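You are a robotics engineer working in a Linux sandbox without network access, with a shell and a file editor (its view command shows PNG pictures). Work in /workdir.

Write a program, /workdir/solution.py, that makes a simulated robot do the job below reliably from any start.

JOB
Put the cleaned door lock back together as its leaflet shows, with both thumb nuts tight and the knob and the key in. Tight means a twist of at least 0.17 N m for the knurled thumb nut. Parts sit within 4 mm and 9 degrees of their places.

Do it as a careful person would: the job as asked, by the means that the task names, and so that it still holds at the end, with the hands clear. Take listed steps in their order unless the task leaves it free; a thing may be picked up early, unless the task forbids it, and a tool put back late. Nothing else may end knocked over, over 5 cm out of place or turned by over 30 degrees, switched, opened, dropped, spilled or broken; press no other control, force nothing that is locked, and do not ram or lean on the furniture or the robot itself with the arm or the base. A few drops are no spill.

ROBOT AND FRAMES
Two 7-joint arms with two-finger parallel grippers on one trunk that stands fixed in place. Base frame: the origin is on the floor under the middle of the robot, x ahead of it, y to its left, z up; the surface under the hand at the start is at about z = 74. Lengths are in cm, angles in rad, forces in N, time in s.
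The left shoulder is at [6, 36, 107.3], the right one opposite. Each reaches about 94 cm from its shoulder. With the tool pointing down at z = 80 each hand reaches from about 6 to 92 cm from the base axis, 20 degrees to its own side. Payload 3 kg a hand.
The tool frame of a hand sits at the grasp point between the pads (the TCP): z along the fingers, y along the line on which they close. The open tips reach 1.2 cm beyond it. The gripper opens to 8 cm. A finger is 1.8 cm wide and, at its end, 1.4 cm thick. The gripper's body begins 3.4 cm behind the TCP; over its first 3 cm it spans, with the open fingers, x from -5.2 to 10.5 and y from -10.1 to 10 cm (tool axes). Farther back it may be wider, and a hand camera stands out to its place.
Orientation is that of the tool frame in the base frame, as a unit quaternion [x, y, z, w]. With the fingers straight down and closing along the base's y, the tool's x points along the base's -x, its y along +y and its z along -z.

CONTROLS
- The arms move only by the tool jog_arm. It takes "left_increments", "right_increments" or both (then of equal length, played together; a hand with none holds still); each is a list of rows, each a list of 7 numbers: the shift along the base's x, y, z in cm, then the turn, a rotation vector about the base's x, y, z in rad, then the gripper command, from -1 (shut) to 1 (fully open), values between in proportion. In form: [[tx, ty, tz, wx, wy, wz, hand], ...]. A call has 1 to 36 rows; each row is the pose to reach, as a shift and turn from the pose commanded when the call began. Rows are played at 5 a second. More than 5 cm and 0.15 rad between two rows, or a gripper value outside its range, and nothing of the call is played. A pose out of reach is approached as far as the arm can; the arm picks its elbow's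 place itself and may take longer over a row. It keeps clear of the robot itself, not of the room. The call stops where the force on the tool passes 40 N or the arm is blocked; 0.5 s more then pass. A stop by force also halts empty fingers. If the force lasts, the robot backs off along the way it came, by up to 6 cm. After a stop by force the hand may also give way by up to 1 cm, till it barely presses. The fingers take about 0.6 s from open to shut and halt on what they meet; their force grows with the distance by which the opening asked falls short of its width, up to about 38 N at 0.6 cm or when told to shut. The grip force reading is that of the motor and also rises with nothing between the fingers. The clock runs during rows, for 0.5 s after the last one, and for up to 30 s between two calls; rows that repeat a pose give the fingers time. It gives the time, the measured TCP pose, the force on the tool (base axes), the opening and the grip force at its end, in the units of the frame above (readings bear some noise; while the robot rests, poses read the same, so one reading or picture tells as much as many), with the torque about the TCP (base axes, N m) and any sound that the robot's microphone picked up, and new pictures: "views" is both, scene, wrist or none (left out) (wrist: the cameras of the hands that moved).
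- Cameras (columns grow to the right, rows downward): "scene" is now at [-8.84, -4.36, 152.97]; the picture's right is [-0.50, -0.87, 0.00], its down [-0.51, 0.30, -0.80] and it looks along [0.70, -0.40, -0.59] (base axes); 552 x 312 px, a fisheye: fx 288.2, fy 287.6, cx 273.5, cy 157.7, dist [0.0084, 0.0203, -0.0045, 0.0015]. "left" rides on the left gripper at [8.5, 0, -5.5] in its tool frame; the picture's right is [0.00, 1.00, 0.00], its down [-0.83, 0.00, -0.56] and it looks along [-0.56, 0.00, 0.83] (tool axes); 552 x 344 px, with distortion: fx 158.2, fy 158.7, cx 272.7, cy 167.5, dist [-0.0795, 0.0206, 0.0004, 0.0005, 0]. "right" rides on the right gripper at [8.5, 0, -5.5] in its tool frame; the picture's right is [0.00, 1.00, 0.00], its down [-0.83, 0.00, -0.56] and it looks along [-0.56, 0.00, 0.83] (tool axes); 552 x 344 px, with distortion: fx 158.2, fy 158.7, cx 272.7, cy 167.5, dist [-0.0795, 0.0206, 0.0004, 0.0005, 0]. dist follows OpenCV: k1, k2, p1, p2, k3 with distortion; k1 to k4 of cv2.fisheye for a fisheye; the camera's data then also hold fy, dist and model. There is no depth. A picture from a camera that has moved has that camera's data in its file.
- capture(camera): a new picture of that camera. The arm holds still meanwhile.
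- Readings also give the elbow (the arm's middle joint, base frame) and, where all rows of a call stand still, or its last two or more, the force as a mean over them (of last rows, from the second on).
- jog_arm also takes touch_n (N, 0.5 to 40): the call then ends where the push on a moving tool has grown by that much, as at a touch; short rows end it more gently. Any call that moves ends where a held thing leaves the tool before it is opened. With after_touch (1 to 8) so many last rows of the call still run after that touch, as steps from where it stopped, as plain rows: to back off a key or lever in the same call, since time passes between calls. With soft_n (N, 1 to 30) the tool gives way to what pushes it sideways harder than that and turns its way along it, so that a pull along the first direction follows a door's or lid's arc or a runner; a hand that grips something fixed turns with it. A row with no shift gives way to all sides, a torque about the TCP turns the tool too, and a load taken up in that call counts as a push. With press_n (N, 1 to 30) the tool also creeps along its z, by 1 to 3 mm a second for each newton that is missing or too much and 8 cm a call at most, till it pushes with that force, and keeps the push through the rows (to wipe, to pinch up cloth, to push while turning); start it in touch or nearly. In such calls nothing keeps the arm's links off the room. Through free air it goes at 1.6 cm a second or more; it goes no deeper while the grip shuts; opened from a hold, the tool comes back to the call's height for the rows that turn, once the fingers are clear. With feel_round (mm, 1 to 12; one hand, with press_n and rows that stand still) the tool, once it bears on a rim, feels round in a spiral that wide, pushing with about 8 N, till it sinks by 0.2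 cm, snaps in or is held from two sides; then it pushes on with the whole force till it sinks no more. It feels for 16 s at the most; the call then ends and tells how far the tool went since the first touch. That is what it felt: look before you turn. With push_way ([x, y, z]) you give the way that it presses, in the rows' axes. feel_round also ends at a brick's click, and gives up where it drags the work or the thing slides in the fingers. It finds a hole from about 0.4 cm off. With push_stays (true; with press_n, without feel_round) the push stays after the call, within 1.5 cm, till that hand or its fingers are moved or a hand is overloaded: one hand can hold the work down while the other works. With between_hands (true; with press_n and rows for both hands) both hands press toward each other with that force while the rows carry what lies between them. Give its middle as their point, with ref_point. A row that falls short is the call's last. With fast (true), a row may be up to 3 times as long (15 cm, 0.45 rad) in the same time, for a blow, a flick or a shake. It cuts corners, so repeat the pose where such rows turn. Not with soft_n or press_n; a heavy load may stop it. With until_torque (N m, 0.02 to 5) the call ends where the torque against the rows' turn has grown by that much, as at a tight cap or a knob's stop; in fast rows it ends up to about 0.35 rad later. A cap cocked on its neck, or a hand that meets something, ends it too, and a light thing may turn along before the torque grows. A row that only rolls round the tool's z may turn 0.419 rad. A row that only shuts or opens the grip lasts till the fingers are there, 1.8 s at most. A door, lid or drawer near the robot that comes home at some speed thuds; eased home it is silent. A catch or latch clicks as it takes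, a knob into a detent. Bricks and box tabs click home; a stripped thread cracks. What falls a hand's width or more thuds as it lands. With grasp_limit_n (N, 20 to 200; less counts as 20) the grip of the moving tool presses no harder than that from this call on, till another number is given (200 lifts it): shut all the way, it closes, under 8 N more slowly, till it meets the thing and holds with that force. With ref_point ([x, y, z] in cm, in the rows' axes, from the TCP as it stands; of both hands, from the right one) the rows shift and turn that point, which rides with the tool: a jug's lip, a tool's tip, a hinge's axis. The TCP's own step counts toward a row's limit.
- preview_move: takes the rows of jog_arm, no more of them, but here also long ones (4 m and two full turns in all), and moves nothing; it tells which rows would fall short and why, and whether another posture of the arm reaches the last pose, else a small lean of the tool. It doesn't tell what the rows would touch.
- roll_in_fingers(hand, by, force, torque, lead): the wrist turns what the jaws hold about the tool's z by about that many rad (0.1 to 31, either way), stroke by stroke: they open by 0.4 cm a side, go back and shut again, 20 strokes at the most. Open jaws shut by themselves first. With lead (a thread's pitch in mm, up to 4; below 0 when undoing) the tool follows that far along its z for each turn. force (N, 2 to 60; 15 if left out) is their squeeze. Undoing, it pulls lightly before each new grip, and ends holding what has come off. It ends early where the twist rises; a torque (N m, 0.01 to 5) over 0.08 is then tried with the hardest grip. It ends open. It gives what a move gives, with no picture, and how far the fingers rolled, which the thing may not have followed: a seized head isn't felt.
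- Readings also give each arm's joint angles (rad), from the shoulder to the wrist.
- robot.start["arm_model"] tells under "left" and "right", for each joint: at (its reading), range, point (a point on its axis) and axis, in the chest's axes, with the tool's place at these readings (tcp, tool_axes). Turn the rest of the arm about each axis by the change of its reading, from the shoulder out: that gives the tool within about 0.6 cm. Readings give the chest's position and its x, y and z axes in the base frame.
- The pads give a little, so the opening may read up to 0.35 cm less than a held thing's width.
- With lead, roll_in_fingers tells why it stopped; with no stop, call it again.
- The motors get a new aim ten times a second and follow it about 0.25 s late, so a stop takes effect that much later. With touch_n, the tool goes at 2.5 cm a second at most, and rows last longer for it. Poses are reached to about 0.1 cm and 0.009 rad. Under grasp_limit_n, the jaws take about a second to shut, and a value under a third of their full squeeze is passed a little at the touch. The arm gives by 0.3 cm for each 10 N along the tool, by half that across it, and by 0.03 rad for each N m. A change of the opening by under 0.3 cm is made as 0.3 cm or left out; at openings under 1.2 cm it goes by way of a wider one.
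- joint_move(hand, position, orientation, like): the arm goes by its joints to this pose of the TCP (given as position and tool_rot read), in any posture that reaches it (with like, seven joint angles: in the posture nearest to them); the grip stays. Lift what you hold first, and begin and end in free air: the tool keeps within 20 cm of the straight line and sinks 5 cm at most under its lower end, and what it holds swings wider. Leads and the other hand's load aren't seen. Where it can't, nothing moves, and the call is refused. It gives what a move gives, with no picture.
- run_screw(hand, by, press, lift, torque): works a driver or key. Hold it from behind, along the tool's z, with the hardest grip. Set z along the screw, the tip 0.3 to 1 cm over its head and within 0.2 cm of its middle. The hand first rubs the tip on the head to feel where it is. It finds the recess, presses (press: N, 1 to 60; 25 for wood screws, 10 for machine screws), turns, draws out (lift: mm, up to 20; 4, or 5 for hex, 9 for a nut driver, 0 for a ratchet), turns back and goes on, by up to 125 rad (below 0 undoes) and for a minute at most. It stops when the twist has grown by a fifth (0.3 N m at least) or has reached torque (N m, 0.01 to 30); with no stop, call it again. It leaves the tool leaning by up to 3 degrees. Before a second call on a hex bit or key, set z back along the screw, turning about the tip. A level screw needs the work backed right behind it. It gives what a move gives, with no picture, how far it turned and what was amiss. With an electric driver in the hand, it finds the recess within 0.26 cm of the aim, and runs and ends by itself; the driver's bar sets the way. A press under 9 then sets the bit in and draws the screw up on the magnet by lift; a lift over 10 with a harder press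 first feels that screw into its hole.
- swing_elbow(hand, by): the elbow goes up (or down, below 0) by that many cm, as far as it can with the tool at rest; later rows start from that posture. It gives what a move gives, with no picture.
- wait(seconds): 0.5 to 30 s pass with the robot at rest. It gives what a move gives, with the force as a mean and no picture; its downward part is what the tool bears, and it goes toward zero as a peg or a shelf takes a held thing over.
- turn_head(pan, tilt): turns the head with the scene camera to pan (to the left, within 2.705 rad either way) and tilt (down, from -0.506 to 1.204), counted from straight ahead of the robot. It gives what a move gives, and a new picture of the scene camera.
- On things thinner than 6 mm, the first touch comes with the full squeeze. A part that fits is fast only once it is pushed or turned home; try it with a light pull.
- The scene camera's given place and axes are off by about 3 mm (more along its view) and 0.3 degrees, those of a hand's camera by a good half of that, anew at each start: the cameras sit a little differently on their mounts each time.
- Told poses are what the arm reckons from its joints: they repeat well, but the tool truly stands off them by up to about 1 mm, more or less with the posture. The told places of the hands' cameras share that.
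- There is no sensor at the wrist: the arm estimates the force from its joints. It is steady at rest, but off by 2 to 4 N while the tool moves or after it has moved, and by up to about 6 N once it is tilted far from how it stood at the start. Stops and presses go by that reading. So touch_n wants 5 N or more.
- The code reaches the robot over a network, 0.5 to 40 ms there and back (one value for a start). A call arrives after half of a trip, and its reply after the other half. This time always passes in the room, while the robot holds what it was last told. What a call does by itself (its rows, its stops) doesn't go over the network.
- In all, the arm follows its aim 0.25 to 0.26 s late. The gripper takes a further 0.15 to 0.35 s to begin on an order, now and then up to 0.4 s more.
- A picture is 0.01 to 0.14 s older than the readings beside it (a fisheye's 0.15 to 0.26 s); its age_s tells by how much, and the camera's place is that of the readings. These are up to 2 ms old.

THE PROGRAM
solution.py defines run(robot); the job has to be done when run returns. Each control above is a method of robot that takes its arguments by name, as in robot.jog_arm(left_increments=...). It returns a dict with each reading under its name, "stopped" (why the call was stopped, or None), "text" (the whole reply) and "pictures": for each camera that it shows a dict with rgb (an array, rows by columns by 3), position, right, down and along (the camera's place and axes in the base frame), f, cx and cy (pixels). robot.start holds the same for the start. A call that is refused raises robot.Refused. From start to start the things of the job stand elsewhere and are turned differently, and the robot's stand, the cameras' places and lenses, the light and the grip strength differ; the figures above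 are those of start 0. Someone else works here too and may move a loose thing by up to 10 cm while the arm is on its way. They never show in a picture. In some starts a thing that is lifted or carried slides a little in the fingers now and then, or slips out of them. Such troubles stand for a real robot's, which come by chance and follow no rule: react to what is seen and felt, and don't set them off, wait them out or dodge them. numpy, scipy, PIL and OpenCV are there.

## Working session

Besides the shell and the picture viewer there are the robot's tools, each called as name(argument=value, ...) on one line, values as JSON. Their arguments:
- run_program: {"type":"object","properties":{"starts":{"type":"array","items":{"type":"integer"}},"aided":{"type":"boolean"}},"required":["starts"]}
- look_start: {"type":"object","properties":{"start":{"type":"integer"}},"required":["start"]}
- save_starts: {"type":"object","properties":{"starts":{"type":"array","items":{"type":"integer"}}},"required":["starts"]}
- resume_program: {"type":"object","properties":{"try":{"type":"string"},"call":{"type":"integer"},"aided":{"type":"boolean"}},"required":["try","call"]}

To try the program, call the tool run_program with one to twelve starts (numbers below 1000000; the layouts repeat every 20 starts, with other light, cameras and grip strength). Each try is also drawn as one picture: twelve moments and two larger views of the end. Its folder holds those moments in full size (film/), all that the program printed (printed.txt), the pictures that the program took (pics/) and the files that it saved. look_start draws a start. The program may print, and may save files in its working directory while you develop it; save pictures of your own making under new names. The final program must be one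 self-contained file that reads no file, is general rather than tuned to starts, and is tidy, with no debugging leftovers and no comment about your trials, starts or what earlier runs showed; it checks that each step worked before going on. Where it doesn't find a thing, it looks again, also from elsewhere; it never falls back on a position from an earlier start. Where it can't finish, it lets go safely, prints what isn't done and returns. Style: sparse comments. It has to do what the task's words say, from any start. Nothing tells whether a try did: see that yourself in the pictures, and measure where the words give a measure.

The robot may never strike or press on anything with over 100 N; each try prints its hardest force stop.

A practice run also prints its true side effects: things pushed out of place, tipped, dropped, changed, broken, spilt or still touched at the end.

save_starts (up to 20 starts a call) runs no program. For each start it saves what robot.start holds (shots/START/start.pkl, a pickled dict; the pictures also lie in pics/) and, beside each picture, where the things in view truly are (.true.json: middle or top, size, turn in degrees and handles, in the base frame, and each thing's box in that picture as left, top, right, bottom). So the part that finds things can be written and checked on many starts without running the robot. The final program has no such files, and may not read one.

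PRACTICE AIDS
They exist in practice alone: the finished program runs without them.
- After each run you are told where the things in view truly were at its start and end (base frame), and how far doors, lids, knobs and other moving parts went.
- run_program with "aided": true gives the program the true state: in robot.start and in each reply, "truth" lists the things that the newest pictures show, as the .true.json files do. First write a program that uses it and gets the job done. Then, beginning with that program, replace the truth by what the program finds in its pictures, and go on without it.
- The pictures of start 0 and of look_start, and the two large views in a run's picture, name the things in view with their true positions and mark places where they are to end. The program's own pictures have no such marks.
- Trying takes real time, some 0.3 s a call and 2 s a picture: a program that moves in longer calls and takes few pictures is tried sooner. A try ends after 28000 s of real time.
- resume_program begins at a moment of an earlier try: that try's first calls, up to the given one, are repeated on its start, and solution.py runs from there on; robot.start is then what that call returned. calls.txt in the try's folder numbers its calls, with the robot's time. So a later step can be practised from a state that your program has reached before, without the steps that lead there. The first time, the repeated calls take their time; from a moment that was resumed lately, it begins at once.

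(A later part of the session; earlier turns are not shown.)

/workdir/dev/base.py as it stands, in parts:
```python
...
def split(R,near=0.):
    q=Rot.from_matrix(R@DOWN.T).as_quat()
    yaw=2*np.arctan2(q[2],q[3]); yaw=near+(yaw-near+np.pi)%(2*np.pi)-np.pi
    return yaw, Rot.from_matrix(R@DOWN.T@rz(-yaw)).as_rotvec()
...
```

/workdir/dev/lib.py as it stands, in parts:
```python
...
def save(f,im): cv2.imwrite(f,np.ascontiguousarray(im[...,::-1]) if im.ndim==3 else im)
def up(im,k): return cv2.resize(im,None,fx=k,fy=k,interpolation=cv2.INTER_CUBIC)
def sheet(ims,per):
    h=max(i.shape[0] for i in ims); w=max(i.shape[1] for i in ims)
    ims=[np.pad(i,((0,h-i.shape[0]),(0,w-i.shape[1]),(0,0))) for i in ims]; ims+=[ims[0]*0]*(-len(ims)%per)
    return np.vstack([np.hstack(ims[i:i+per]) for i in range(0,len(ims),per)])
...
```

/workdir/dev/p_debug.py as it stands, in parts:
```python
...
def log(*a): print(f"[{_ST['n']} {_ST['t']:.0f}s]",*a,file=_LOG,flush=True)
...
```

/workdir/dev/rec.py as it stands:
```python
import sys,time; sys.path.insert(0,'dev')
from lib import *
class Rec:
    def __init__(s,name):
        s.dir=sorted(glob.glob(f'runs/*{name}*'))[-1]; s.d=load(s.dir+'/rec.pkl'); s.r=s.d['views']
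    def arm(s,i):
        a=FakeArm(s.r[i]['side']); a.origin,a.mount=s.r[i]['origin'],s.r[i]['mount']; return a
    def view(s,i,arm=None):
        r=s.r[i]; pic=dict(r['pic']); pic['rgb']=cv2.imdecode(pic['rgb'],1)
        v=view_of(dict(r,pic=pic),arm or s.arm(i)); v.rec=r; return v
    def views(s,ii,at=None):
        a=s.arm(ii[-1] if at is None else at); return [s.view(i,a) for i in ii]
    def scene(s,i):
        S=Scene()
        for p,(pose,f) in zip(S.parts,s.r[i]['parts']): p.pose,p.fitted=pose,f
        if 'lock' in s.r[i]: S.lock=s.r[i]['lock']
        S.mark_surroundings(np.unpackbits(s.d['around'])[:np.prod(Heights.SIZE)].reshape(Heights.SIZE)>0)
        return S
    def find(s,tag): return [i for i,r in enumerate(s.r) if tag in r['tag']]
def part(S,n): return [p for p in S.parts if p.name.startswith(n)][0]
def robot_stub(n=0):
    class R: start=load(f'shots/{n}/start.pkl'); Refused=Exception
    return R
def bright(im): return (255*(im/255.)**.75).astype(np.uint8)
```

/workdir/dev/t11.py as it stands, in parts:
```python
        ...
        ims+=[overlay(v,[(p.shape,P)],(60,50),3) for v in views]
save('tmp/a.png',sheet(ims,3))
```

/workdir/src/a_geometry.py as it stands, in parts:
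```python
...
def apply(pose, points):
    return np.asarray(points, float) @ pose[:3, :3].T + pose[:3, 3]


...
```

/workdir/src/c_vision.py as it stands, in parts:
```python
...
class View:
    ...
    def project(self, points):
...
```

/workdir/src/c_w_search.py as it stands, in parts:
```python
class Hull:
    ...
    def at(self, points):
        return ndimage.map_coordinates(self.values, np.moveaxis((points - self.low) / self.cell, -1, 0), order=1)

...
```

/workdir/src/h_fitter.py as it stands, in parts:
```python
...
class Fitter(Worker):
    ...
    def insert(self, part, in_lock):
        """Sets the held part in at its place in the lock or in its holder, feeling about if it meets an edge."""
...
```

run_program(starts=[22,29,32], aided=true)

```text
start 22: the program ran to its end; ended at 1822 s after 928 calls; force stops 0; side effects: none; picture: runs/013_start22/film.png
truly, at the start (base frame, cm): brass latch bolt middle [34.8, -3.1, 75.7], turned -23.0 degrees; brass follower middle [30.1, -17.9, 75.7], turned 36.0 degrees; coil spring middle [31.3, -29.5, 75.5], turned -176.0 degrees; blued dead bolt middle [42.6, 14.8, 75.7], turned 177.0 degrees; brass lever middle [42.0, -21.5, 76.1], turned -90.0 degrees; copper lever middle [36.0, -21.5, 76.1], turned -90.0 degrees; black lock cover middle [54.5, 11.5, 76.6], turned -90.0 degrees; brass door knob middle [56.8, -2.7, 78.1], turned 180.0 degrees; old door key middle [51.3, -29.1, 78.3], turned -90.0 degrees; knurled thumb nut middle [44.7, 4.2, 75.5], turned -83.0 degrees; knurled thumb nut middle [58.9, -28.0, 75.5], turned -150.0 degrees; door lock leaflet middle [76.2, -8.4, 87.3], turned -87.0 degrees; folded grey t-shirt middle [55.6, -46.3, 77.1], turned -89.0 degrees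; black lock case middle [48.0, -6.5, 76.4], turned -90.0 degrees; folded grey t-shirt middle [55.4, -47.1, 75.0], turned -91.0 degrees; pale plywood board middle [45.0, -6.5, 75.9], turned -90.0 degrees
truly, at the end (base frame, cm): brass latch bolt middle [50.3, -5.5, 76.1], turned -93.0 degrees; blued dead bolt middle [46.4, -4.1, 76.1], turned -93.0 degrees; brass lever middle [46.3, -6.5, 75.9], turned -93.0 degrees; black lock cover middle [47.9, -7.8, 77.7], turned -93.0 degrees; brass door knob middle [51.2, -21.3, 78.4], turned -91.0 degrees; old door key middle [44.3, -34.4, 74.3], turned 105.0 degrees; knurled thumb nut middle [45.2, -13.2, 77.9], turned -169.0 degrees; knurled thumb nut middle [48.8, -2.9, 77.9], turned -16.0 degrees; folded grey t-shirt middle [55.6, -46.3, 77.1], turned -88.0 degrees; folded grey t-shirt middle [55.4, -47.1, 75.0], turned -91.0 degrees; door lock leaflet middle [76.2, -8.4, 87.3], turned -87.0 degrees; black lock case middle [47.8, -7.9, 76.4], turned -93.0 degrees; pale plywood board middle [45.0, -6.5, 75.9], turned -90.0 degrees; scrap tray middle [34.9, -43.3, 75.1], turned -90.0 degrees
the right arm was stopped on its way: stopped in row 12 (right hand): the held thing left the tool; the commanded pose is now the measured one
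the knob has slid in the fingers
the dead bolt has slid in the fingers
the dead bolt has slid in the fingers
the right arm can't reach that far
the spring doesn't go in
the cover has slid in the fingers
the cover has slid in the fingers
the right arm can't reach that far
the key doesn't go in
there is no room to take the key
there is no room to take the key
there is no room to take the key
there is no room to take the key
there is no room to take the key
there is no room to take the key
there is no room to take the key
there is no room to take the key
there is no room to take the key
there is no room to take the key
there is no room to take the key
the key is not in its place

start 29: the program ran to its end; ended at 1418 s after 814 calls; force stops 0; side effects: none; picture: runs/013_start29/film.png
truly, at the start (base frame, cm): brass latch bolt middle [43.5, 10.9, 75.7], turned -90.0 degrees; brass follower middle [35.5, 17.6, 75.7], turned 163.0 degrees; coil spring middle [31.4, -30.5, 75.5], turned -37.0 degrees; blued dead bolt middle [30.1, 6.4, 75.7], turned -121.0 degrees; brass lever middle [42.0, -21.5, 76.1], turned -90.0 degrees; copper lever middle [36.0, -21.5, 76.1], turned -90.0 degrees; black lock cover middle [54.5, 11.5, 76.6], turned -90.0 degrees; brass door knob middle [57.3, -24.6, 78.1], turned 51.0 degrees; old door key middle [51.2, -29.1, 78.3], turned -90.0 degrees; knurled thumb nut middle [39.4, -8.9, 75.5], turned -12.0 degrees; knurled thumb nut middle [38.2, -13.6, 75.5], turned -66.0 degrees; folded grey t-shirt middle [55.6, -46.3, 77.1], turned -89.0 degrees; folded grey t-shirt middle [55.4, -47.1, 75.0], turned -91.0 degrees; black lock case middle [48.0, -6.5, 76.4], turned -90.0 degrees; pale plywood board middle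 [45.0, -6.5, 75.9], turned -90.0 degrees; scrap tray middle [34.9, -43.3, 75.1], turned -90.0 degrees
truly, at the end (base frame, cm): brass latch bolt middle [59.4, -5.8, 76.1], turned -121.0 degrees; brass follower middle [57.0, -9.8, 76.1], turned 59.0 degrees; coil spring middle [55.3, -12.7, 75.9], turned -121.0 degrees; blued dead bolt middle [56.6, -2.8, 76.1], turned -120.0 degrees; brass lever middle [55.4, -4.8, 75.9], turned -121.0 degrees; copper lever middle [55.4, -4.9, 76.3], turned -123.0 degrees; black lock cover middle [37.0, 2.7, 75.6], turned -119.0 degrees; brass door knob middle [57.3, -24.6, 78.1], turned 51.0 degrees; old door key middle [51.3, -29.1, 78.3], turned -90.0 degrees; knurled thumb nut middle [39.4, -8.9, 75.5], turned -12.0 degrees; knurled thumb nut middle [38.2, -13.6, 75.5], turned -66.0 degrees; pale plywood board middle [45.0, -6.5, 75.9], turned -90.0 degrees; black lock case middle [56.1, -6.8, 76.4], turned -121.0 degrees; door lock leaflet middle [79.4, -4.4, 87.3], turned -88.0 degrees; teal t-shirt middle [59.3, 36.3, 77.9], its own corners (two of the hem, then the upper outer ends) [[62.0, 32.1, 74.5], [58.3, 36.1, 74.5], [62.1, 47.7, 74.5], [62.9, 39.3, 74.5]], the middle of its top edge [61.4, 39.5, 80.2], 16% lying open; scrap tray middle [34.9, -43.3, 75.1], turned -90.0 degrees
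the right arm was stopped on its way: out of reach
the right arm can't reach that far
the right arm can't reach that far
the right arm was stopped on its way: out of reach
the cover has slid in the fingers
the cover has slid in the fingers
the cover has slid in the fingers
the cover has slid in the fingers
the cover has slid in the fingers
the cover has slid in the fingers
the cover doesn't go in
the cover has slid in the fingers
the cover doesn't go in
the cover doesn't go in
the cover has slid in the fingers
the cover is not in its place

start 32: the program ran to its end; ended at 1388 s after 584 calls; force stops 0; side effects: none; picture: runs/013_start32/film.png
truly, at the start (base frame, cm): brass latch bolt middle [34.2, -8.0, 75.7], turned -170.0 degrees; brass follower middle [56.6, -1.0, 75.7], turned -71.0 degrees; coil spring middle [36.4, 3.4, 75.5], turned 103.0 degrees; blued dead bolt middle [31.5, 9.3, 75.7], turned 169.0 degrees; brass lever middle [42.0, -21.5, 76.1], turned -90.0 degrees; copper lever middle [36.0, -21.5, 76.1], turned -90.0 degrees; black lock cover middle [54.5, 11.5, 76.6], turned -90.0 degrees; brass door knob middle [51.2, -21.3, 78.4], turned -90.0 degrees; old door key middle [51.2, -29.1, 78.3], turned -90.0 degrees; knurled thumb nut middle [56.4, -24.9, 75.5], turned -87.0 degrees; knurled thumb nut middle [30.4, -31.2, 75.5], turned 161.0 degrees; folded grey t-shirt middle [55.6, -46.3, 77.1], turned -89.0 degrees; black lock case middle [48.0, -6.5, 76.4], turned -90.0 degrees; pale plywood board middle [45.0, -6.5, 75.9], turned -90.0 degrees; folded grey t-shirt middle [55.4, -47.1, 75.0], turned -91.0 degrees; scrap tray middle [34.9, -43.3, 75.1], turned -90.0 degrees
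truly, at the end (base frame, cm): brass latch bolt middle [50.4, -4.0, 76.1], turned -91.0 degrees; brass follower middle [50.2, -8.7, 76.1], turned 89.0 degrees; coil spring middle [50.2, -12.0, 75.9], turned 89.0 degrees; blued dead bolt middle [46.4, -2.8, 76.1], turned -91.0 degrees; brass lever middle [46.4, -5.1, 75.9], turned -92.0 degrees; copper lever middle [46.6, -5.2, 76.3], turned -97.0 degrees; black lock cover middle [48.0, -6.5, 77.7], turned -91.0 degrees; brass door knob middle [50.2, -8.7, 78.9], turned -94.0 degrees; old door key middle [44.2, -5.0, 78.7], turned -92.0 degrees; knurled thumb nut middle [45.4, -11.8, 77.9], turned -95.0 degrees; knurled thumb nut middle [48.8, -1.5, 77.9], turned -33.0 degrees; scrap tray middle [34.9, -43.3, 75.1], turned -90.0 degrees; folded grey t-shirt middle [55.6, -46.3, 77.1], turned -89.0 degrees; folded grey t-shirt middle [55.4, -47.1, 75.0], turned -91.0 degrees
the cover has slid in the fingers
the right arm was stopped on its way: out of reach
the right arm was stopped on its way: out of reach
```

```bash
cd /workdir && cat > dev/lg.sh <<'E'
#!/bin/bash
# usage: lg.sh run [from-regex] [to-regex] [exclude-regex]
f=$(ls -d /workdir/runs/*$1* | tail -1)/log.txt
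sed -n "/${2:-.}/,/${3:-END}/p" $f | grep -v -E "${4:-^$}" | sed -E 's/jog_arm stopped in row ([0-9]+) \(right hand\): TOUCH/T\1/; s/ [0-9]+s\]/]/; s/ +/ /g; s/true-est/te/; s/-0\.0 /0 /g; s/the right arm was stopped on its way/WAY/' | cut -c1-${W:-200}
E
chmod +x dev/lg.sh; dev/lg.sh 013_start32 . END "next_move|check_hold|lift|grip "
```

```text
[25] ! T12
[25] calibrate right origin [48. -6.45 74.9 ] yaw -90.0 tilt 0.0 mount [-.03 -.09 .16](0 0 0) (7s)
[44] survey dea:0.99@-16,-17 bra:1.29@15,-6 cop:1.27@15,-12 lat:1.14@2,-14 fol:0.98@-5,9 spr:0.82@-10,-12 cov:1.21@-18,6 fir:1.07@25,-18 sec:0.99@18,8 key:0.91@23,3 kno:1.19@15,3 (33s)
[50] inspect v16 dead bolt 1.01 [-15.72 -16.53 0. ] yaw -101.3 tilt 0.0 te [-0.02 -0. 0.02] yaw -101 tilt 0 
[62] seen_held v21 0.47 slid [-.13 .01 0](0 -1 0) 0.18 
[64] seen_held v22 0.56 slid [-.03 .01 0](0 -1 0) 0.11 
[68] step down to 0.10 F [1.40 10 30] 
[68] insert dead bolt short -0.02 
[79] verify v23 dead bolt OK 0.66 [-.04 0 .06](0 0 0) lock 0.52 [-.02 -.07 0](0 0 0) te [-0. 0.06 -0.03] yaw 0 tilt 0
 others 
[87] inspect v26 brass lever 1.18 [15.03 -6.07 1. ] yaw -0.1 tilt 0.0 te [0.04 0.08 0.03] yaw 0 tilt 0 
[99] seen_held v31 0.65 slid [-.04 0 0](0 -2 0) 0.06 
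[101] seen_held v32 0.71 slid [-.02 -.01 0](0 -2 0) 0.04 
[103] step down to 0.23 F [1.10 -2.10 8.10] 
[103] insert brass lever short 0.11 
[112] verify v33 brass lever OK 0.66 [.02 -.06 .05](0 0 0) lock 0.55 [-.09 0 0](0 0 0) te [ 0.02 0.05 -0.02] yaw 0 tilt 0
 others dea 0.59[-.04 -.01 0](1 0 1) 
[118] inspect v36 copper lever 1.30 [ 15.1 -11.99 1. ] yaw -0.2 tilt 0.0 te [-0.03 -0. 0.03] yaw 0 tilt 0 
[129] seen_held v41 0.62 slid [-.05 0 0](0 -1 0) 0.06 
[131] seen_held v42 0.62 slid [-.04 0 0](0 -1 0) 0.06 
[136] ! T13
[136] step down to 0.27 F [3.50 .30 2.40] 
[136] insert copper lever short 0.15 
[145] verify v43 copper lever OK 0.63 [.02 -.01 .04](0 0 0) lock 0.53 [-.17 -.09 0](0 0 0) te [0.11 0.09 0.02] yaw 0 tilt 0
 others dea 0.57[-.04 0 .06](0 0 1) bra 0.61[-.01 .04 .19](9 1 -1) 
[151] inspect v46 latch 1.06 [ 1.48 -13.93 0. ] yaw -79.3 tilt 0.0 te [0.08 0.12 0.02] yaw -80 tilt 0 
[167] seen_held v51 0.49 slid [.16 .01 0](0 1 0) 0.20 
[169] seen_held v52 0.45 slid [.12 .01 0](0 1 0) 0.14 
[174] ! T17
[174] step down to 1.32 F [10 .30 2.20] 
[176] seen_held v53 0.22 slid [-.11 .01 0](0 2 0) 0.26 
[181] ! T16
[181] step down to 1.36 F [-.20 .10 2.70] 
[183] seen_held v54 0.28 slid [-.20 .02 0](0 0 0) 0.21 
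[188] ! T17
[188] step down to 1.32 F [1.70 .60 1.70] 
[190] seen_held v55 0.28 slid [-.23 .02 0](0 0 0) 0.24 
[196] step down to 0.18 F [.70 -.20 5.90] 
[196] insert latch short 0.06 
[205] verify v56 latch OK 0.64 [-.19 -.01 .21](0 -1 0) lock 0.49 [-.15 -.09 0](0 0 0) te [ 0.09 0.09 -0.08] yaw -1 tilt 2
 others dea 0.53[-.04 .01 .09](0 -1 0) bra 0.56[-.04 .08 .25](2 2 0) cop 0.66[-.02 .02 .13](-2 -1 0) 
[215] inspect v59 follower 0.95 [-5.54 8.56 0. ] yaw -159.9 tilt 0.0 te [0.08 0.04 0.01] yaw 19 tilt 0 
[227] seen_held v64 0.64 slid [.12 .02 0](0 3 0) 0.16 
[229] seen_held v65 0.48 slid [.06 .02 0](0 2 0) 0.08 
[234] ! T16
[234] step down to 0.35 F [1.40 1.70 20] 
[234] insert follower short 0.23 
[245] verify v66 follower OK 0.52 [-.02 -.02 -.02](-1 -2 -3) lock 0.48 [-.11 -.01 0](0 0 0) te [-0.04 0.04 0.03] yaw 179 tilt 0
 others dea 0.57[-.04 -.02 .03](1 0 0) bra 0.59[.01 .03 -.22](7 -5 -1) cop 0.38[.01 .03 -.05](2 -2 -1) lat 0.65[-.14 -.06 .17](1 -2 -1) 
[251] inspect v69 spring 0.90 [ -9.89 -11.66 0.01] yaw 13.1 tilt 1.1 te [ 0.04 0.06 -0.01] yaw -167 tilt 0 
[262] seen_held v74 0.63 slid [-.01 0 0](0 -1 0) 0.04 
[264] seen_held v75 0.63 slid [-.03 0 0](0 -1 0) 0.05 
[266] ! T15
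[266] step down to 0.43 F [1.80 0 2.20] 
[268] seen_held v76 0.46 slid [-.03 -.01 0](0 -2 0) 0.06 
[273] ! T16
[273] step down to 0.42 F [1.40 1.40 3.10] 
[273] insert spring short 0.30 
[283] verify v77 spring OK 0.46 [-.14 -.03 .07](-3 3 3) lock 0.47 [-.14 .04 0](0 0 0) te [ 0.01 0.17 -0.07] yaw -180 tilt 22
 others dea 0.51[-.05 -.03 -.19](-2 -2 1) bra 0.64[-.06 .25 .39](-9 7 -5) cop 0.66[-.04 .28 .27](-8 3 -5) lat 0.64[-.17 -.02 .38](-1 1 0) fol 0.51[-.06 .04 .02](0 0 1) 
[291] inspect v80 cover 1.06 [-18.09 6.45 1. ] yaw 0 tilt 0.0 te [ 0.13 0.04 -0. ] yaw 0 tilt 0 
[304] seen_held v85 0.20 slid [.20 .02 0](0 -4 0) 0.46 
[304] insert TROUBLE the cover has slid in the fingers
[307] ! T14
[307] step down to 0.19 F [-.40 2.10 -1.30] 
[309] recover 
[318] inspect v86 cover 0.79 [ -0.02 -11.05 0. ] yaw 1.1 tilt 0.0 te [0.17 0.05 0.2 ] yaw 1 tilt 3 
[330] seen_held v91 0.45 slid [.01 .01 0](0 0 0) 0.04 
[332] seen_held v92 0.50 slid [.02 .01 0](0 0 0) 0.03 
[337] ! T18
[337] step down to 0.26 F [1.30 .70 -.80] 
[337] insert cover short 0.14 
[346] verify v93 cover OK 0.48 [-.03 .02 .11](0 0 0) lock 0.54 [-.12 .15 0](0 0 1) te [ 0. -0.07 -0.01] yaw 1 tilt 0
 others dea 0.77[0 .06 .05](0 -1 1) bra 0.80[.51 .19 -.16](18 11 12) lat 0.70[-.09 .21 .19](1 -2 2) fol 0.78[-.17 -.18 .10](-13 18 -4) spr 1.00[-.13 -.03 .07](2 5 0) 
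[353] inspect v96 first nut 0.93 [ 24.75 -17.55 -0. ] yaw 136.0 tilt 0.0 te [ 0.01 -0.03 -0.05] yaw -109 tilt 0 
[355] ! jog_arm right hand out of reach, approached as far as the arm can: row 13 (row 13: joint 4 at its end (1 is at the shoulder); short by 0.6 cm and 0.07 rad)
[355] recover 
[365] inspect v99 first nut 1.06 [ 24.74 -17.64 -0. ] yaw 135.2 tilt 0.0 te [ 0.02 0.06 -0.05] yaw -109 tilt 0 
[367] ! jog_arm right hand out of reach, approached as far as the arm can: row 17 (row 17: joint 4, 7 at its end (1 is at the shoulder); short by 0.5 cm and 0.035 rad)
[378] step down to 0.07 F [1.10 -.40 1.30] 
[389] inspect v104 first nut 1.03 [ 5.92 -13.98 -0. ] yaw -8.0 tilt 0.0 te [ 0.04 -0.01 -0.05] yaw 116 tilt 0 
[392] ! jog_arm right hand out of reach, approached as far as the arm can: row 13 (row 13: joint 3, 7 at its end (1 is at the shoulder); short by 0.3 cm and 0.087 rad)
[393] ! jog_arm right hand out of reach, approached as far as the arm can: row 4 (row 4: joint 3, 7 at its end (1 is at the shoulder); short by 0.6 cm and 0.035 rad)
[393] recover 
[406] inspect v107 first nut 0.95 [ 5.84 -14.05 -0. ] yaw 8.8 tilt 0.0 te [ 0.11 0.05 -0.05] yaw 116 tilt 0 
[418] seen_held v112 0.43 slid [.14 .01 0](0 -2 0) 0.17 
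[420] seen_held v113 0.49 slid [.05 0 0](0 -2 0) 0.08 
[423] ! T6
[423] step down to 0.18 F [2.40 .30 2.70] 
[423] insert first nut short 0.63 
[424] ! roll_in_fingers fingers rolled: 21.118 strokes: 7
[425] ! roll_in_fingers fingers rolled: 15.708 strokes: 6
[426] ! roll_in_fingers fingers rolled: 1.623 strokes: 4 stopped: the twist at the wrist rose to the torque asked for
[428] screw True z -0.29 now 0.34 [.10 .38] 
[437] verify v114 first nut OK 0.57 [0 -.03 .11](-2 -3 -7) lock 0.54 [-.01 .13 0](0 0 1) te [-0.04 -0.05 -0.04] yaw 59 tilt 0
 others dea 0.71[-.01 0 .06](0 -1 1) lat 0.59[-.04 .08 .04](2 -1 1) fol 0.63[-.06 -.01 -.09](1 -2 0) cov 0.49[.03 .03 .04](0 0 0) 
[444] inspect v117 second nut 0.99 [18.46 8.44 -0. ] yaw -127.1 tilt 0.0 te [-0.02 -0.03 -0.05] yaw 3 tilt 0 
[456] step down to 0.01 F [1.20 .50 2.80] 
[465] inspect v122 second nut 1.06 [ 6.01 -10.96 -0.08] yaw 134.9 tilt 3.1 te [ 0.02 -0. 0.03] yaw -20 tilt 0 
[476] seen_held v127 0.65 slid [.12 0 0](0 0 0) 0.13 
[478] seen_held v128 0.59 slid [.16 -.01 0](0 0 0) 0.16 
[483] ! T8
[483] step down to 0.14 F [-.60 .50 .80] 
[483] insert second nut short 0.59 
[484] ! roll_in_fingers fingers rolled: 16.057 strokes: 6
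[485] ! roll_in_fingers fingers rolled: 15.708 strokes: 6
[486] ! roll_in_fingers fingers rolled: 6.266 strokes: 9
[487] ! roll_in_fingers fingers rolled: 3.752 strokes: 4 stopped: the twist at the wrist rose to the torque asked for
[492] screw True z -0.18 now 0.41 [.08 .04 .15 .24 .35] 
[503] verify v129 second nut OK 0.57 [.01 -.02 .09](-1 -2 7) lock 0.55 [.01 -.05 0](0 0 -1) te [-0.01 0. -0.02] yaw -5 tilt 0
 others dea 0.72[-.01 -.03 -.20](2 1 0) bra 0.13[10 -.54 .80](-25 -14 3) cop 0.11[.28 .32 .53](-16 -13 26) lat 0.68[.03 .17 .02](2 -1 1) fol 0.86[.08 .04 .18](-44 33 -10) spr 0.15[0 .11 -.08](0 1 -1) 
[514] inspect v132 key 0.92 [22.67 3.27 0. ] yaw -0.7 tilt 0.0 te [-0.02 0.04 0. ] yaw 0 tilt 0 
[528] seen_held v137 0.52 slid [-.02 -.01 0](0 -1 0) 0.08 
[530] seen_held v138 0.54 slid [.03 .01 0](0 -1 0) 0.12 
[536] step down to 0.12 F [2.30 -1.20 3.50] 
[536] insert key short -0.00 
[546] verify v139 key OK 0.45 [-.06 .02 0](0 0 -2) lock 0.44 [-.05 -.13 0](0 0 -1) te [0.16 0.07 0. ] yaw -2 tilt 0
 others dea 0.69[.05 -.12 .20](-3 -3 -1) bra 0.71[.01 -.30 .04](-12 1 0) cop 0.59[.02 -.05 .01](0 0 0) lat 0.47[0 .08 .44](-1 -5 1) fol 0.90[.53 -.36 -1.49](3 34 1) cov 0.46[.02 .04 .04](-1 0 0) fir 0
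[553] inspect v142 knob 1.10 [14.73 3.1 0.43] yaw 1.9 tilt 1.7 te [ 0.1 0.12 -0.16] yaw 0 tilt 0 
[566] seen_held v147 0.41 slid [-.03 .02 0](0 2 0) 0.12 
[568] seen_held v148 0.42 slid [.05 .02 0](0 1 0) 0.09 
[574] step down to 0.19 F [.30 1.70 6.10] 
[574] insert knob short 0.07 
[582] verify v149 knob OK 0.49 [-.07 -.01 .09](0 1 8) lock 0.52 [-.06 -.14 0](0 0 -1) te [ 0.12 0.01 -0.17] yaw -4 tilt 0
 others dea 0.76[.04 -.01 .21](1 -2 0) lat 0.47[.08 .05 .62](5 2 0) cov 0.54[.01 .04 .14](0 1 0) fir 0.83[-.04 .02 .19](-5 0 -3) sec 0.66[0 -.01 .10](0 -3 -2) key 0.59[0 -.02 -.02](-1 0 0) 
[584] END
```

```bash
cd /workdir
W=190 dev/lg.sh 013_start29 . END "check_hold|lift|others|recover" | head -110
```

```text
[25] ! T11
[25] calibrate right origin [48.04 -6.45 74.91] yaw -90.0 tilt 0.0 mount [-.23 -.06 -.01](0 0 0) (7s)
[44] survey dea:1.05@-13,-18 bra:1.28@15,-6 cop:1.17@15,-12 lat:1.08@-17,-5 fol:1.03@-24,-13 spr:0.76@24,-17 cov:1.21@-18,6 fir:1.00@3,-9 sec:1.02@7,-10 key:0.92@23,3 kno:0.96@18,9 (32s)
[50] inspect v16 dead bolt 1.02 [-12.8 -17.92 0. ] yaw -31.2 tilt 0.0 te [-0.03 -0.03 0.02] yaw -31 tilt 0 
[50] next_move right dead bolt cost 0.0 open 4.4 lean 0 -> lock 
[58] grip dead bolt w 2.58/2.56 F 32.8 hold [-.04 0 -.02] 
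[63] seen_held v21 0.50 slid [-.04 0 0](0 0 0) 0.05 
[65] seen_held v22 0.55 slid [-.01 -.01 0](0 0 0) 0.02 
[71] step down to 0.13 F [-.40 -1.20 1.50] 
[71] insert dead bolt short 0.01 
[82] verify v23 dead bolt OK 0.66 [.01 .02 .02](0 0 0) lock 0.49 [.04 -.02 0](0 0 0) te [-0.01 -0.04 -0. ] yaw 0 tilt 0
[89] inspect v26 brass lever 1.02 [14.99 -6.03 1. ] yaw 0.1 tilt 0.0 te [ 0.08 -0.01 0.01] yaw 0 tilt 0 
[89] next_move right brass lever cost 0.0 open 4.4 lean 0 -> lock 
[95] grip brass lever w 2.51/2.56 F 32.6 hold [0 0 -.02] 
[101] seen_held v31 0.64 slid [-.07 0 0](0 -1 0) 0.08 
[103] seen_held v32 0.64 slid [-.05 -.02 0](0 -1 0) 0.06 
[106] step down to 0.13 F [.20 -.30 1.40] 
[106] insert brass lever short 0.01 
[115] verify v33 brass lever OK 0.61 [.01 .03 .02](-2 -1 0) lock 0.54 [-.02 .08 0](0 0 0) te [ 0.06 -0.05 -0.01] yaw 0 tilt 0
[123] inspect v36 copper lever 1.06 [ 15.04 -12.03 1. ] yaw -0.2 tilt 0.0 te [0.04 0. 0.01] yaw 0 tilt 0 
[123] next_move right copper lever cost 0.0 open 4.4 lean 0 -> lock 
[130] grip copper lever w 2.47/2.56 F 33.3 hold [.03 0 -.01] 
[135] seen_held v41 0.62 slid [-.07 0 0](0 -1 0) 0.09 
[137] seen_held v42 0.65 slid [-.02 0 0](0 -1 0) 0.05 
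[139] step down to 0.24 F [-1.20 -.90 3.80] 
[139] insert copper lever short 0.12 
[148] verify v43 copper lever OK 0.65 [-.02 -.01 .04](-1 0 -1) lock 0.54 [-.02 .07 0](0 0 0) te [0.09 0. 0. ] yaw 0 tilt 0
[154] inspect v46 latch 1.03 [-17.36 -4.54 0. ] yaw -0.2 tilt 0.0 te [ 0.03 -0.01 0.02] yaw 0 tilt 0 
[154] next_move right latch cost 0.0 open 2.6 lean 0 -> lock 
[163] grip latch w 0.76/0.8 F 33.0 hold [0 0 -.02] 
[171] seen_held v51 0.41 slid [.02 0 0](0 1 0) 0.07 
[173] seen_held v52 0.38 slid [.04 0 0](0 1 0) 0.08 
[176] step down to 0.10 F [.90 .70 2.40] 
[176] insert latch short -0.02 
[185] verify v53 latch OK 0.59 [-.06 .02 .01](0 0 0) lock 0.54 [-.01 .14 0](0 0 0) te [ 0.02 -0.01 0. ] yaw 0 tilt 0
[193] inspect v56 follower 1.10 [-24.14 -12.54 -0. ] yaw 73.6 tilt 0.0 te [ 0.09 -0. 0. ] yaw -107 tilt 0 
[193] next_move right follower cost 0.0 open 3.4 lean 0 -> lock 
[200] grip follower w 1.56/1.64 F 33.0 hold [.03 0 -.04] 
[206] seen_held v61 0.40 slid [.12 .03 0](0 1 0) 0.14 
[208] seen_held v62 0.51 slid [.05 .02 0](0 0 0) 0.06 
[213] step down to 0.12 F [.20 -.80 1.80] 
[213] insert follower short -0.00 
[222] verify v63 follower OK 0.57 [-.01 -.03 -.03](-1 -1 -1) lock 0.51 [-.03 .16 0](0 0 0) te [-0.01 0.04 0.03] yaw 179 tilt 0
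[234] inspect v66 spring 0.82 [ 24.04 -16.63 -0.01] yaw 52.7 tilt 0.2 te [0.02 0.01 0. ] yaw 53 tilt 0 
[234] next_move right spring cost 0.7 open 3.0 lean 8 -> [ -3. -14. 0.01] yaw -90.0 tilt 0.0 
[236] ! jog_arm right hand out of reach, approached as far as the arm can: row 16 (row 16: joint 4 at its end (1 is at the shoulder); short by 0.9 cm and 0.035 rad)
[236] grip TROUBLE WAY: out of reach
[246] inspect v69 spring 0.85 [ 24.04 -16.64 -0.03] yaw 53.0 tilt 2.1 te [0.04 0. 0.02] yaw 53 tilt 0 
[246] next_move right spring cost 1.8 open 3.0 lean 3 -> [ -3. -14. 0.01] yaw -150.0 tilt 0.0 
[246] grip TROUBLE the right arm can't reach that far
[259] inspect v72 spring 0.83 [ 24.02 -16.62 0.02] yaw 52.7 tilt 0.7 te [ 0.04 -0.01 -0.03] yaw 53 tilt 0 
[259] next_move right spring cost 4.8 open 1.7 lean 4 -> lock 
[259] grip TROUBLE the right arm can't reach that far
[271] inspect v75 spring 0.80 [ 23.98 -16.6 -0. ] yaw 54.1 tilt 0.0 te [ 0.08 -0.03 -0.01] yaw 53 tilt 0 
[271] next_move right spring cost 1.7 open 3.0 lean 16 -> [ -3. -14. 0.01] yaw -90.0 tilt 0.0 
[274] ! jog_arm right hand out of reach, approached as far as the arm can: row 11 (row 11: joint 4 at its end (1 is at the shoulder); short by 0.7 cm and 0.035 rad)
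[274] grip TROUBLE WAY: out of reach
[281] inspect v78 spring 0.96 [ 24.02 -16.6 0. ] yaw 52.9 tilt 1.0 te [ 0.03 -0.04 -0.01] yaw 53 tilt 0 
[281] next_move right spring cost 1.7 open 3.0 lean 16 -> [ -3. -14. 0.01] yaw 0 tilt 0.0 
[283] ! jog_arm right hand out of reach, approached as far as the arm can: row 16 (row 16: joint 4 at its end (1 is at the shoulder); short by 1.5 cm and 0.07 rad)
[289] grip spring w 1.10/1.16 F 33.0 hold [-.03 0 .03] 
[295] step down to 0.07 F [0 -.20 .80] 
[306] inspect v83 spring 0.77 [ -2.99 -13.92 -0. ] yaw -1.5 tilt 0.0 te [ 0.05 -0.02 -0.01] yaw -1 tilt 0 
[306] next_move right spring cost 0.0 open 3.0 lean 0 -> lock 
[314] grip spring w 1.06/1.16 F 32.8 hold [.01 0 -.01] 
[322] seen_held v88 0.59 slid [.06 -.01 0](0 -6 0) 0.16 
[324] seen_held v89 0.59 slid [.07 0 0](0 -5 0) 0.15 
[326] ! T16
[326] step down to 0.42 F [-.60 .30 .70] 
[326] insert spring short 0.30 
[335] verify v90 spring OK 0.49 [-.05 .10 -.10](0 -2 0) lock 0.33 [.11 .32 0](0 0 1) te [ 0.09 -0.01 0.09] yaw 1 tilt 20
[347] inspect v93 cover 1.10 [-18.06 6.48 1. ] yaw -0.1 tilt 0.0 te [ 0.11 -0.03 -0.01] yaw 0 tilt 0 
[347] next_move right cover cost 0.0 open 4.6 lean 0 -> lock 
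[355] grip cover w 2.77/2.78 F 32.9 hold [-.03 0 -.01] 
[360] seen_held v98 0.24 slid [.05 -.04 0](0 -6 -1) 0.62 
[360] insert TROUBLE the cover has slid in the fingers
[365] step down to -0.05 F [10 .90 -2.60] 
[374] inspect v99 cover 0.97 [ -8.97 -11.07 -0. ] yaw -29.1 tilt 0.0 te [ 0.13 -0.07 -0.01] yaw -29 tilt 0 
[374] next_move right cover cost 0.0 open 4.6 lean 0 -> lock 
[380] grip cover w 2.77/2.78 F 32.2 hold [-.02 0 -.04] 
[387] seen_held v104 0.26 slid [-.06 -.02 .01](0 -4 0) 0.44 
[387] insert TROUBLE the cover has slid in the fingers
[391] step down to 0.03 F [1.10 1.20 -1.30] 
[400] inspect v105 cover 1.03 [ -9.15 -10.93 -0. ] yaw -178.9 tilt 0.0 te [ 0. -0.11 -0.01] yaw -179 tilt 0 
[400] next_move right cover cost 0.0 open 4.6 lean 0 -> lock 
[406] grip cover w 2.77/2.78 F 32.7 hold [.04 0 .04] 
[412] seen_held v110 0.62 slid [.17 .01 0](0 -1 0) 0.18 
[414] seen_held v111 0.57 slid [.19 0 0](0 -1 0) 0.21 
[419] ! T17
[419] step down to 0.39 F [-.40 1.40 -3.20] 
[419] insert cover short 0.27 
[428] verify v112 cover BAD 0.47 [.07 .02 .35](-2 0 0) lock 0.47 [.10 .36 0](0 0 1) te [ 0.08 -0.02 -0.16] yaw 1 tilt 1
[434] inspect v115 cover 0.43 [0.16 0.4 2.36] yaw 1.1 tilt 0.0 te [ 0.09 -0.04 -0.17] yaw 1 tilt 1 
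[440] inspect v115 cover 0.42 [0.21 0.41 2.48] yaw 1.1 tilt 0.0 te [ 0.05 -0.04 -0.29] yaw 1 tilt 1 
[440] inspect v115 cover ASTRAY 0.69 [0.18 0.4 2.32] yaw 1.0 tilt 0.0 te [ 0.07 -0.04 -0.13] yaw 1 tilt 1 (11s)
[440] next_move right cover cost 0.0 open 4.6 lean 0 -> lock 
[447] grip cover w 2.77/2.78 F 33.2 hold [-.03 0 -.02] 
[451] seen_held v123 0.15 slid [-.04 0 0](0 -3 0) 0.37 
[451] insert TROUBLE the cover has slid in the fingers
[456] step down to 0.04 F [-.10 1.60 -2.60] 
[465] inspect v124 cover 0.93 [ -9.07 -10.93 -0. ] yaw -30.9 tilt 0.0 te [ 0.13 -0.01 -0.01] yaw -31 tilt 0 
[465] next_move right cover cost 0.0 open 4.6 lean 0 -> lock 
[472] grip cover w 2.77/2.78 F 33.2 hold [.01 0 .01] 
[477] seen_held v129 0.24 slid [-.21 .01 0](0 0 0) 0.22 
[477] insert TROUBLE the cover has slid in the fingers
[481] step down to 0.02 F [.70 1.10 -2.40] 
[496] inspect v130 cover 0.96 [ -9.26 -10.97 -0. ] yaw -178.9 tilt 0.0 te [ 0.12 0.03 -0.01] yaw -179 tilt 0 
[496] next_move right cover cost 0.0 open 4.6 lean 0 -> lock 
[503] grip cover w 2.77/2.78 F 33.2 hold [.02 0 .01] 
[509] seen_held v135 0.29 slid [-.17 .02 0](0 1 0) 0.21 
```

```bash
cd /workdir && W=170 dev/lg.sh 013_start29 '^.5[1-9]' END "check_hold|lift|others|recover|next_move|grip |seen_held" | head -48; cat > dev/crop.py <<'E'
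from rec import *
# usage: crop.py run k half_w half_h per idx[@x,y,z]... ; default centre = tool point
R=Rec(sys.argv[1]); k=float(sys.argv[2]); w,h,per=map(int,sys.argv[3:6]); ims=[]
for a in sys.argv[6:]:
    i,*at=a.split('@'); v=R.view(int(i)); p=np.array(eval(at[0]),float) if at else apply(v.tool,[0,0,1.2])
    m=np.clip(v.project(p),[w,h],[551-w,343-h]); im=bright(up(cv2.getRectSubPix(v.rgb,(2*w,2*h),tuple(map(float,m))),k)).copy(); cv2.putText(im,i,(3,14),0,.5,(255,0,0),1); ims.append(im)
save('tmp/a.png',sheet(ims,per))
E
python dev/crop.py 013_start29 1.7 130 90 3 97 98 110 111 112@0,0,2 113@0,0,2
```

```text
[71] step down to 0.13 F [-.40 -1.20 1.50] 
[71] insert dead bolt short 0.01 
[82] verify v23 dead bolt OK 0.66 [.01 .02 .02](0 0 0) lock 0.49 [.04 -.02 0](0 0 0) te [-0.01 -0.04 -0. ] yaw 0 tilt 0
[89] inspect v26 brass lever 1.02 [14.99 -6.03 1. ] yaw 0.1 tilt 0.0 te [ 0.08 -0.01 0.01] yaw 0 tilt 0 
[106] step down to 0.13 F [.20 -.30 1.40] 
[106] insert brass lever short 0.01 
[115] verify v33 brass lever OK 0.61 [.01 .03 .02](-2 -1 0) lock 0.54 [-.02 .08 0](0 0 0) te [ 0.06 -0.05 -0.01] yaw 0 tilt 0
[123] inspect v36 copper lever 1.06 [ 15.04 -12.03 1. ] yaw -0.2 tilt 0.0 te [0.04 0. 0.01] yaw 0 tilt 0 
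[139] step down to 0.24 F [-1.20 -.90 3.80] 
[139] insert copper lever short 0.12 
[148] verify v43 copper lever OK 0.65 [-.02 -.01 .04](-1 0 -1) lock 0.54 [-.02 .07 0](0 0 0) te [0.09 0. 0. ] yaw 0 tilt 0
[154] inspect v46 latch 1.03 [-17.36 -4.54 0. ] yaw -0.2 tilt 0.0 te [ 0.03 -0.01 0.02] yaw 0 tilt 0 
[176] step down to 0.10 F [.90 .70 2.40] 
[176] insert latch short -0.02 
[185] verify v53 latch OK 0.59 [-.06 .02 .01](0 0 0) lock 0.54 [-.01 .14 0](0 0 0) te [ 0.02 -0.01 0. ] yaw 0 tilt 0
[193] inspect v56 follower 1.10 [-24.14 -12.54 -0. ] yaw 73.6 tilt 0.0 te [ 0.09 -0. 0. ] yaw -107 tilt 0 
[213] step down to 0.12 F [.20 -.80 1.80] 
[213] insert follower short -0.00 
[222] verify v63 follower OK 0.57 [-.01 -.03 -.03](-1 -1 -1) lock 0.51 [-.03 .16 0](0 0 0) te [-0.01 0.04 0.03] yaw 179 tilt 0
[234] inspect v66 spring 0.82 [ 24.04 -16.63 -0.01] yaw 52.7 tilt 0.2 te [0.02 0.01 0. ] yaw 53 tilt 0 
[236] ! jog_arm right hand out of reach, approached as far as the arm can: row 16 (row 16: joint 4 at its end (1 is at the shoulder); short by 0.9 cm and 0.035 rad)
[246] inspect v69 spring 0.85 [ 24.04 -16.64 -0.03] yaw 53.0 tilt 2.1 te [0.04 0. 0.02] yaw 53 tilt 0 
[259] inspect v72 spring 0.83 [ 24.02 -16.62 0.02] yaw 52.7 tilt 0.7 te [ 0.04 -0.01 -0.03] yaw 53 tilt 0 
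[271] inspect v75 spring 0.80 [ 23.98 -16.6 -0. ] yaw 54.1 tilt 0.0 te [ 0.08 -0.03 -0.01] yaw 53 tilt 0 
[274] ! jog_arm right hand out of reach, approached as far as the arm can: row 11 (row 11: joint 4 at its end (1 is at the shoulder); short by 0.7 cm and 0.035 rad)
[281] inspect v78 spring 0.96 [ 24.02 -16.6 0. ] yaw 52.9 tilt 1.0 te [ 0.03 -0.04 -0.01] yaw 53 tilt 0 
[283] ! jog_arm right hand out of reach, approached as far as the arm can: row 16 (row 16: joint 4 at its end (1 is at the shoulder); short by 1.5 cm and 0.07 rad)
[295] step down to 0.07 F [0 -.20 .80] 
[306] inspect v83 spring 0.77 [ -2.99 -13.92 -0. ] yaw -1.5 tilt 0.0 te [ 0.05 -0.02 -0.01] yaw -1 tilt 0 
[326] ! T16
[326] step down to 0.42 F [-.60 .30 .70] 
[326] insert spring short 0.30 
[335] verify v90 spring OK 0.49 [-.05 .10 -.10](0 -2 0) lock 0.33 [.11 .32 0](0 0 1) te [ 0.09 -0.01 0.09] yaw 1 tilt 20
[347] inspect v93 cover 1.10 [-18.06 6.48 1. ] yaw -0.1 tilt 0.0 te [ 0.11 -0.03 -0.01] yaw 0 tilt 0 
[360] insert TROUBLE the cover has slid in the fingers
[365] step down to -0.05 F [10 .90 -2.60] 
[374] inspect v99 cover 0.97 [ -8.97 -11.07 -0. ] yaw -29.1 tilt 0.0 te [ 0.13 -0.07 -0.01] yaw -29 tilt 0 
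[387] insert TROUBLE the cover has slid in the fingers
[391] step down to 0.03 F [1.10 1.20 -1.30] 
[400] inspect v105 cover 1.03 [ -9.15 -10.93 -0. ] yaw -178.9 tilt 0.0 te [ 0. -0.11 -0.01] yaw -179 tilt 0 
[419] ! T17
[419] step down to 0.39 F [-.40 1.40 -3.20] 
[419] insert cover short 0.27 
[428] verify v112 cover BAD 0.47 [.07 .02 .35](-2 0 0) lock 0.47 [.10 .36 0](0 0 1) te [ 0.08 -0.02 -0.16] yaw 1 tilt 1
[434] inspect v115 cover 0.43 [0.16 0.4 2.36] yaw 1.1 tilt 0.0 te [ 0.09 -0.04 -0.17] yaw 1 tilt 1 
[440] inspect v115 cover 0.42 [0.21 0.41 2.48] yaw 1.1 tilt 0.0 te [ 0.05 -0.04 -0.29] yaw 1 tilt 1 
[440] inspect v115 cover ASTRAY 0.69 [0.18 0.4 2.32] yaw 1.0 tilt 0.0 te [ 0.07 -0.04 -0.13] yaw 1 tilt 1 (11s)
[451] insert TROUBLE the cover has slid in the fingers
```

View /workdir/tmp/a.png

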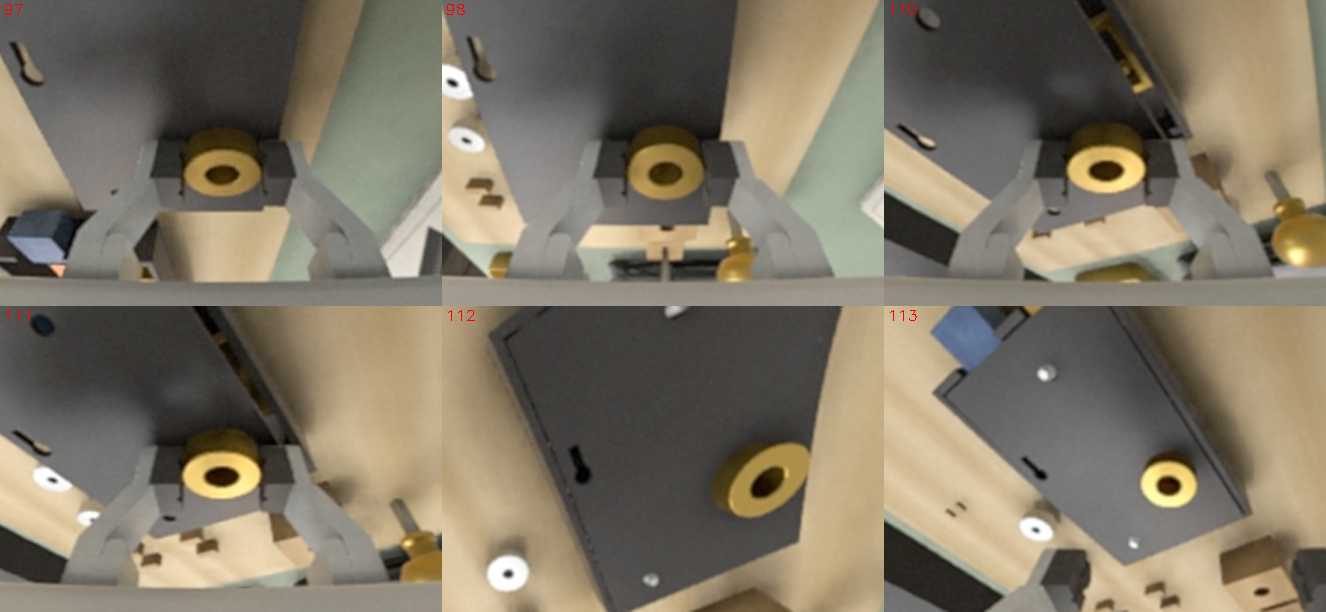

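```bash
cd /workdir && W=150 dev/lg.sh 013_start29 . END "lift|others|recover|next_move|grip |seen_held" | awk -F'[][]' '$2>509' | head -64
```

```text
[513] step down to 0.07 F [.60 10 -2.40] 
[522] inspect v136 cover 1.06 [ -9.07 -11.01 -0. ] yaw 178.8 tilt 0.0 te [ 0.12 -0.13 -0.01] yaw 179 tilt 0 
[536] check_hold TROUBLE the cover has slid in the fingers
[536] insert TROUBLE the cover has slid in the fingers
[539] step down to 0.17 F [.80 .20 2.40] 
[548] inspect v142 cover 0.97 [ -9.22 -10.1 -0. ] yaw -44.6 tilt 0.0 te [ 0.07 -0.04 -0.01] yaw -45 tilt 0 
[559] check_hold [.01 -.03 0](0 0 0) lock 0.08 [0 0 0](0 0 0) 
[561] check_hold [.03 -.01 0](0 0 0) lock 0.09 [0 0 0](0 0 0) 
[566] ! T9
[566] step down to 1.12 F [-.80 .70 -2.80] 
[568] check_hold [.07 .01 0](0 0 0) lock 0.08 [0 0 0](0 0 0) 
[573] ! T9
[573] step down to 1.11 F [-1.30 1.50 -3.10] 
[575] check_hold [.06 0 0](0 0 0) lock 0.08 [0 0 0](0 0 0) 
[580] ! T10
[580] step down to 1.12 F [-.10 10 -2.90] 
[582] check_hold [.02 0 0](0 0 0) lock 0.08 [.01 0 0](0 0 0) 
[587] ! T9
[587] step down to 1.11 F [.30 .40 -2.80] 
[589] check_hold [.02 -.01 0](0 0 0) lock 0.08 [0 0 0](0 0 0) 
[593] ! T9
[593] step down to 1.12 F [-.20 .40 -3.80] 
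[595] check_hold [.03 -.01 0](0 0 0) lock 0.08 [0 0 0](0 0 0) 
[599] ! T9
[599] step down to 1.10 F [-.80 -.50 -2.80] 
[601] check_hold [.03 -.01 0](0 0 0) lock 0.08 [-.01 .01 0](0 0 0) 
[605] ! T9
[605] step down to 1.09 F [-.10 .40 -3.60] 
[606] insert TROUBLE the cover doesn't go in
[611] step down to -0.00 F [.30 10 -3.40] 
[620] inspect v155 cover 1.13 [ -9.08 -10.87 -0. ] yaw 149.8 tilt 0.0 te [ 0.04 -0.07 -0.01] yaw 150 tilt 0 
[632] check_hold TROUBLE the cover has slid in the fingers
[632] insert TROUBLE the cover has slid in the fingers
[637] step down to 0.05 F [-.10 .90 -3.40] 
[652] inspect v161 cover 1.04 [ -9.09 -10.91 -0. ] yaw -0.5 tilt 0.0 te [ 0.04 -0.03 -0.01] yaw 0 tilt 0 
[663] check_hold [-.06 .01 0](0 0 0) lock 0.04 [0 0 0](0 0 0) 
[665] check_hold [-.05 .01 0](0 0 0) lock 0.02 [0 0 0](0 0 0) 
[670] ! T11
[670] step down to 1.06 F [-10 .70 -3.30] 
[672] check_hold [-.04 .01 0](0 0 0) lock 0.02 [0 -.01 0](0 0 0) 
[677] ! T11
[677] step down to 1.04 F [-.70 .30 -4.30] 
[679] check_hold [-.03 .01 0](0 0 0) lock 0.02 [0 0 0](0 0 0) 
[684] ! T9
[684] step down to 1.05 F [.10 .30 -3.80] 
[686] check_hold [-.01 0 0](0 0 0) lock 0.03 [0 0 0](0 0 0) 
[691] ! T9
[691] step down to 1.04 F [-.30 .80 -3.60] 
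[693] check_hold [-.07 .01 0](0 0 0) lock 0.02 [0 0 0](0 0 0) 
[698] ! T10
[698] step down to 1.04 F [.40 .50 -4.70] 
[700] check_hold [-.04 .01 0](0 0 0) lock 0.02 [0 0 0](0 0 0) 
[705] ! T10
[705] step down to 1.05 F [-.70 .70 -4.60] 
[707] check_hold [0 .01 0](0 0 0) lock 0.27 [0 -.01 0](0 0 0) 
[712] ! T9
[712] step down to 1.08 F [-.50 .30 -3.10] 
[713] insert TROUBLE the cover doesn't go in
[717] step down to 0.00 F [-.10 .30 -3.40] 
[726] inspect v174 cover 1.03 [ -9.11 -10.99 -0. ] yaw -30.0 tilt 0.0 te [ 0.06 -0.05 -0.01] yaw -30 tilt 0 
[737] check_hold [.02 .01 0](0 0 0) lock 0.02 [0 0 0](0 0 0) 
[739] check_hold [.02 .01 0](0 0 0) lock 0.02 [0 0 0](0 0 0) 
[741] ! T9
[741] step down to 1.14 F [.30 -.10 -3.40] 
```

```bash
cd /workdir && python - <<'E'
import sys; sys.path.insert(0,'dev')
from rec import *
R=Rec('013_start29'); last=None
for i,r in enumerate(R.r):
    c=[t for t in r['truth'] or [] if t['name']=='black lock case']
    if c:
        k=(tuple(c[0]['centre']),c[0]['yaw'])
        if k!=last and i>90: print(i,r['n'],r['tag'],k)
        last=k
E
awk '$1>=528 && $1<=540' runs/013_start29/calls.txt | tr '\n' ';'; python dev/crop.py 013_start29 1 220 140 3 139 140 141 142@0,0,0 143@0,0,0 144@0,0,0
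```

```text
123 451 /insert/check_hold ((48.4, -7.0, 76.4), -89.0)
141 536 /insert/check_hold ((56.1, -6.8, 76.4), -121.0)
528 997.6 s jog_arm;529 1000.1 s jog_arm;530 1001.6 s jog_arm;531 1001.6 s capture;532 1003.4 s jog_arm;533 1004.1 s jog_arm;534 1008.6 s jog_arm;535 1012.6 s jog_arm;536 1012.6 s capture;537 1015.2 s jog_arm;538 1017.1 s jog_arm;539 1020.2 s jog_arm;540 1021.6 s jog_arm;
```

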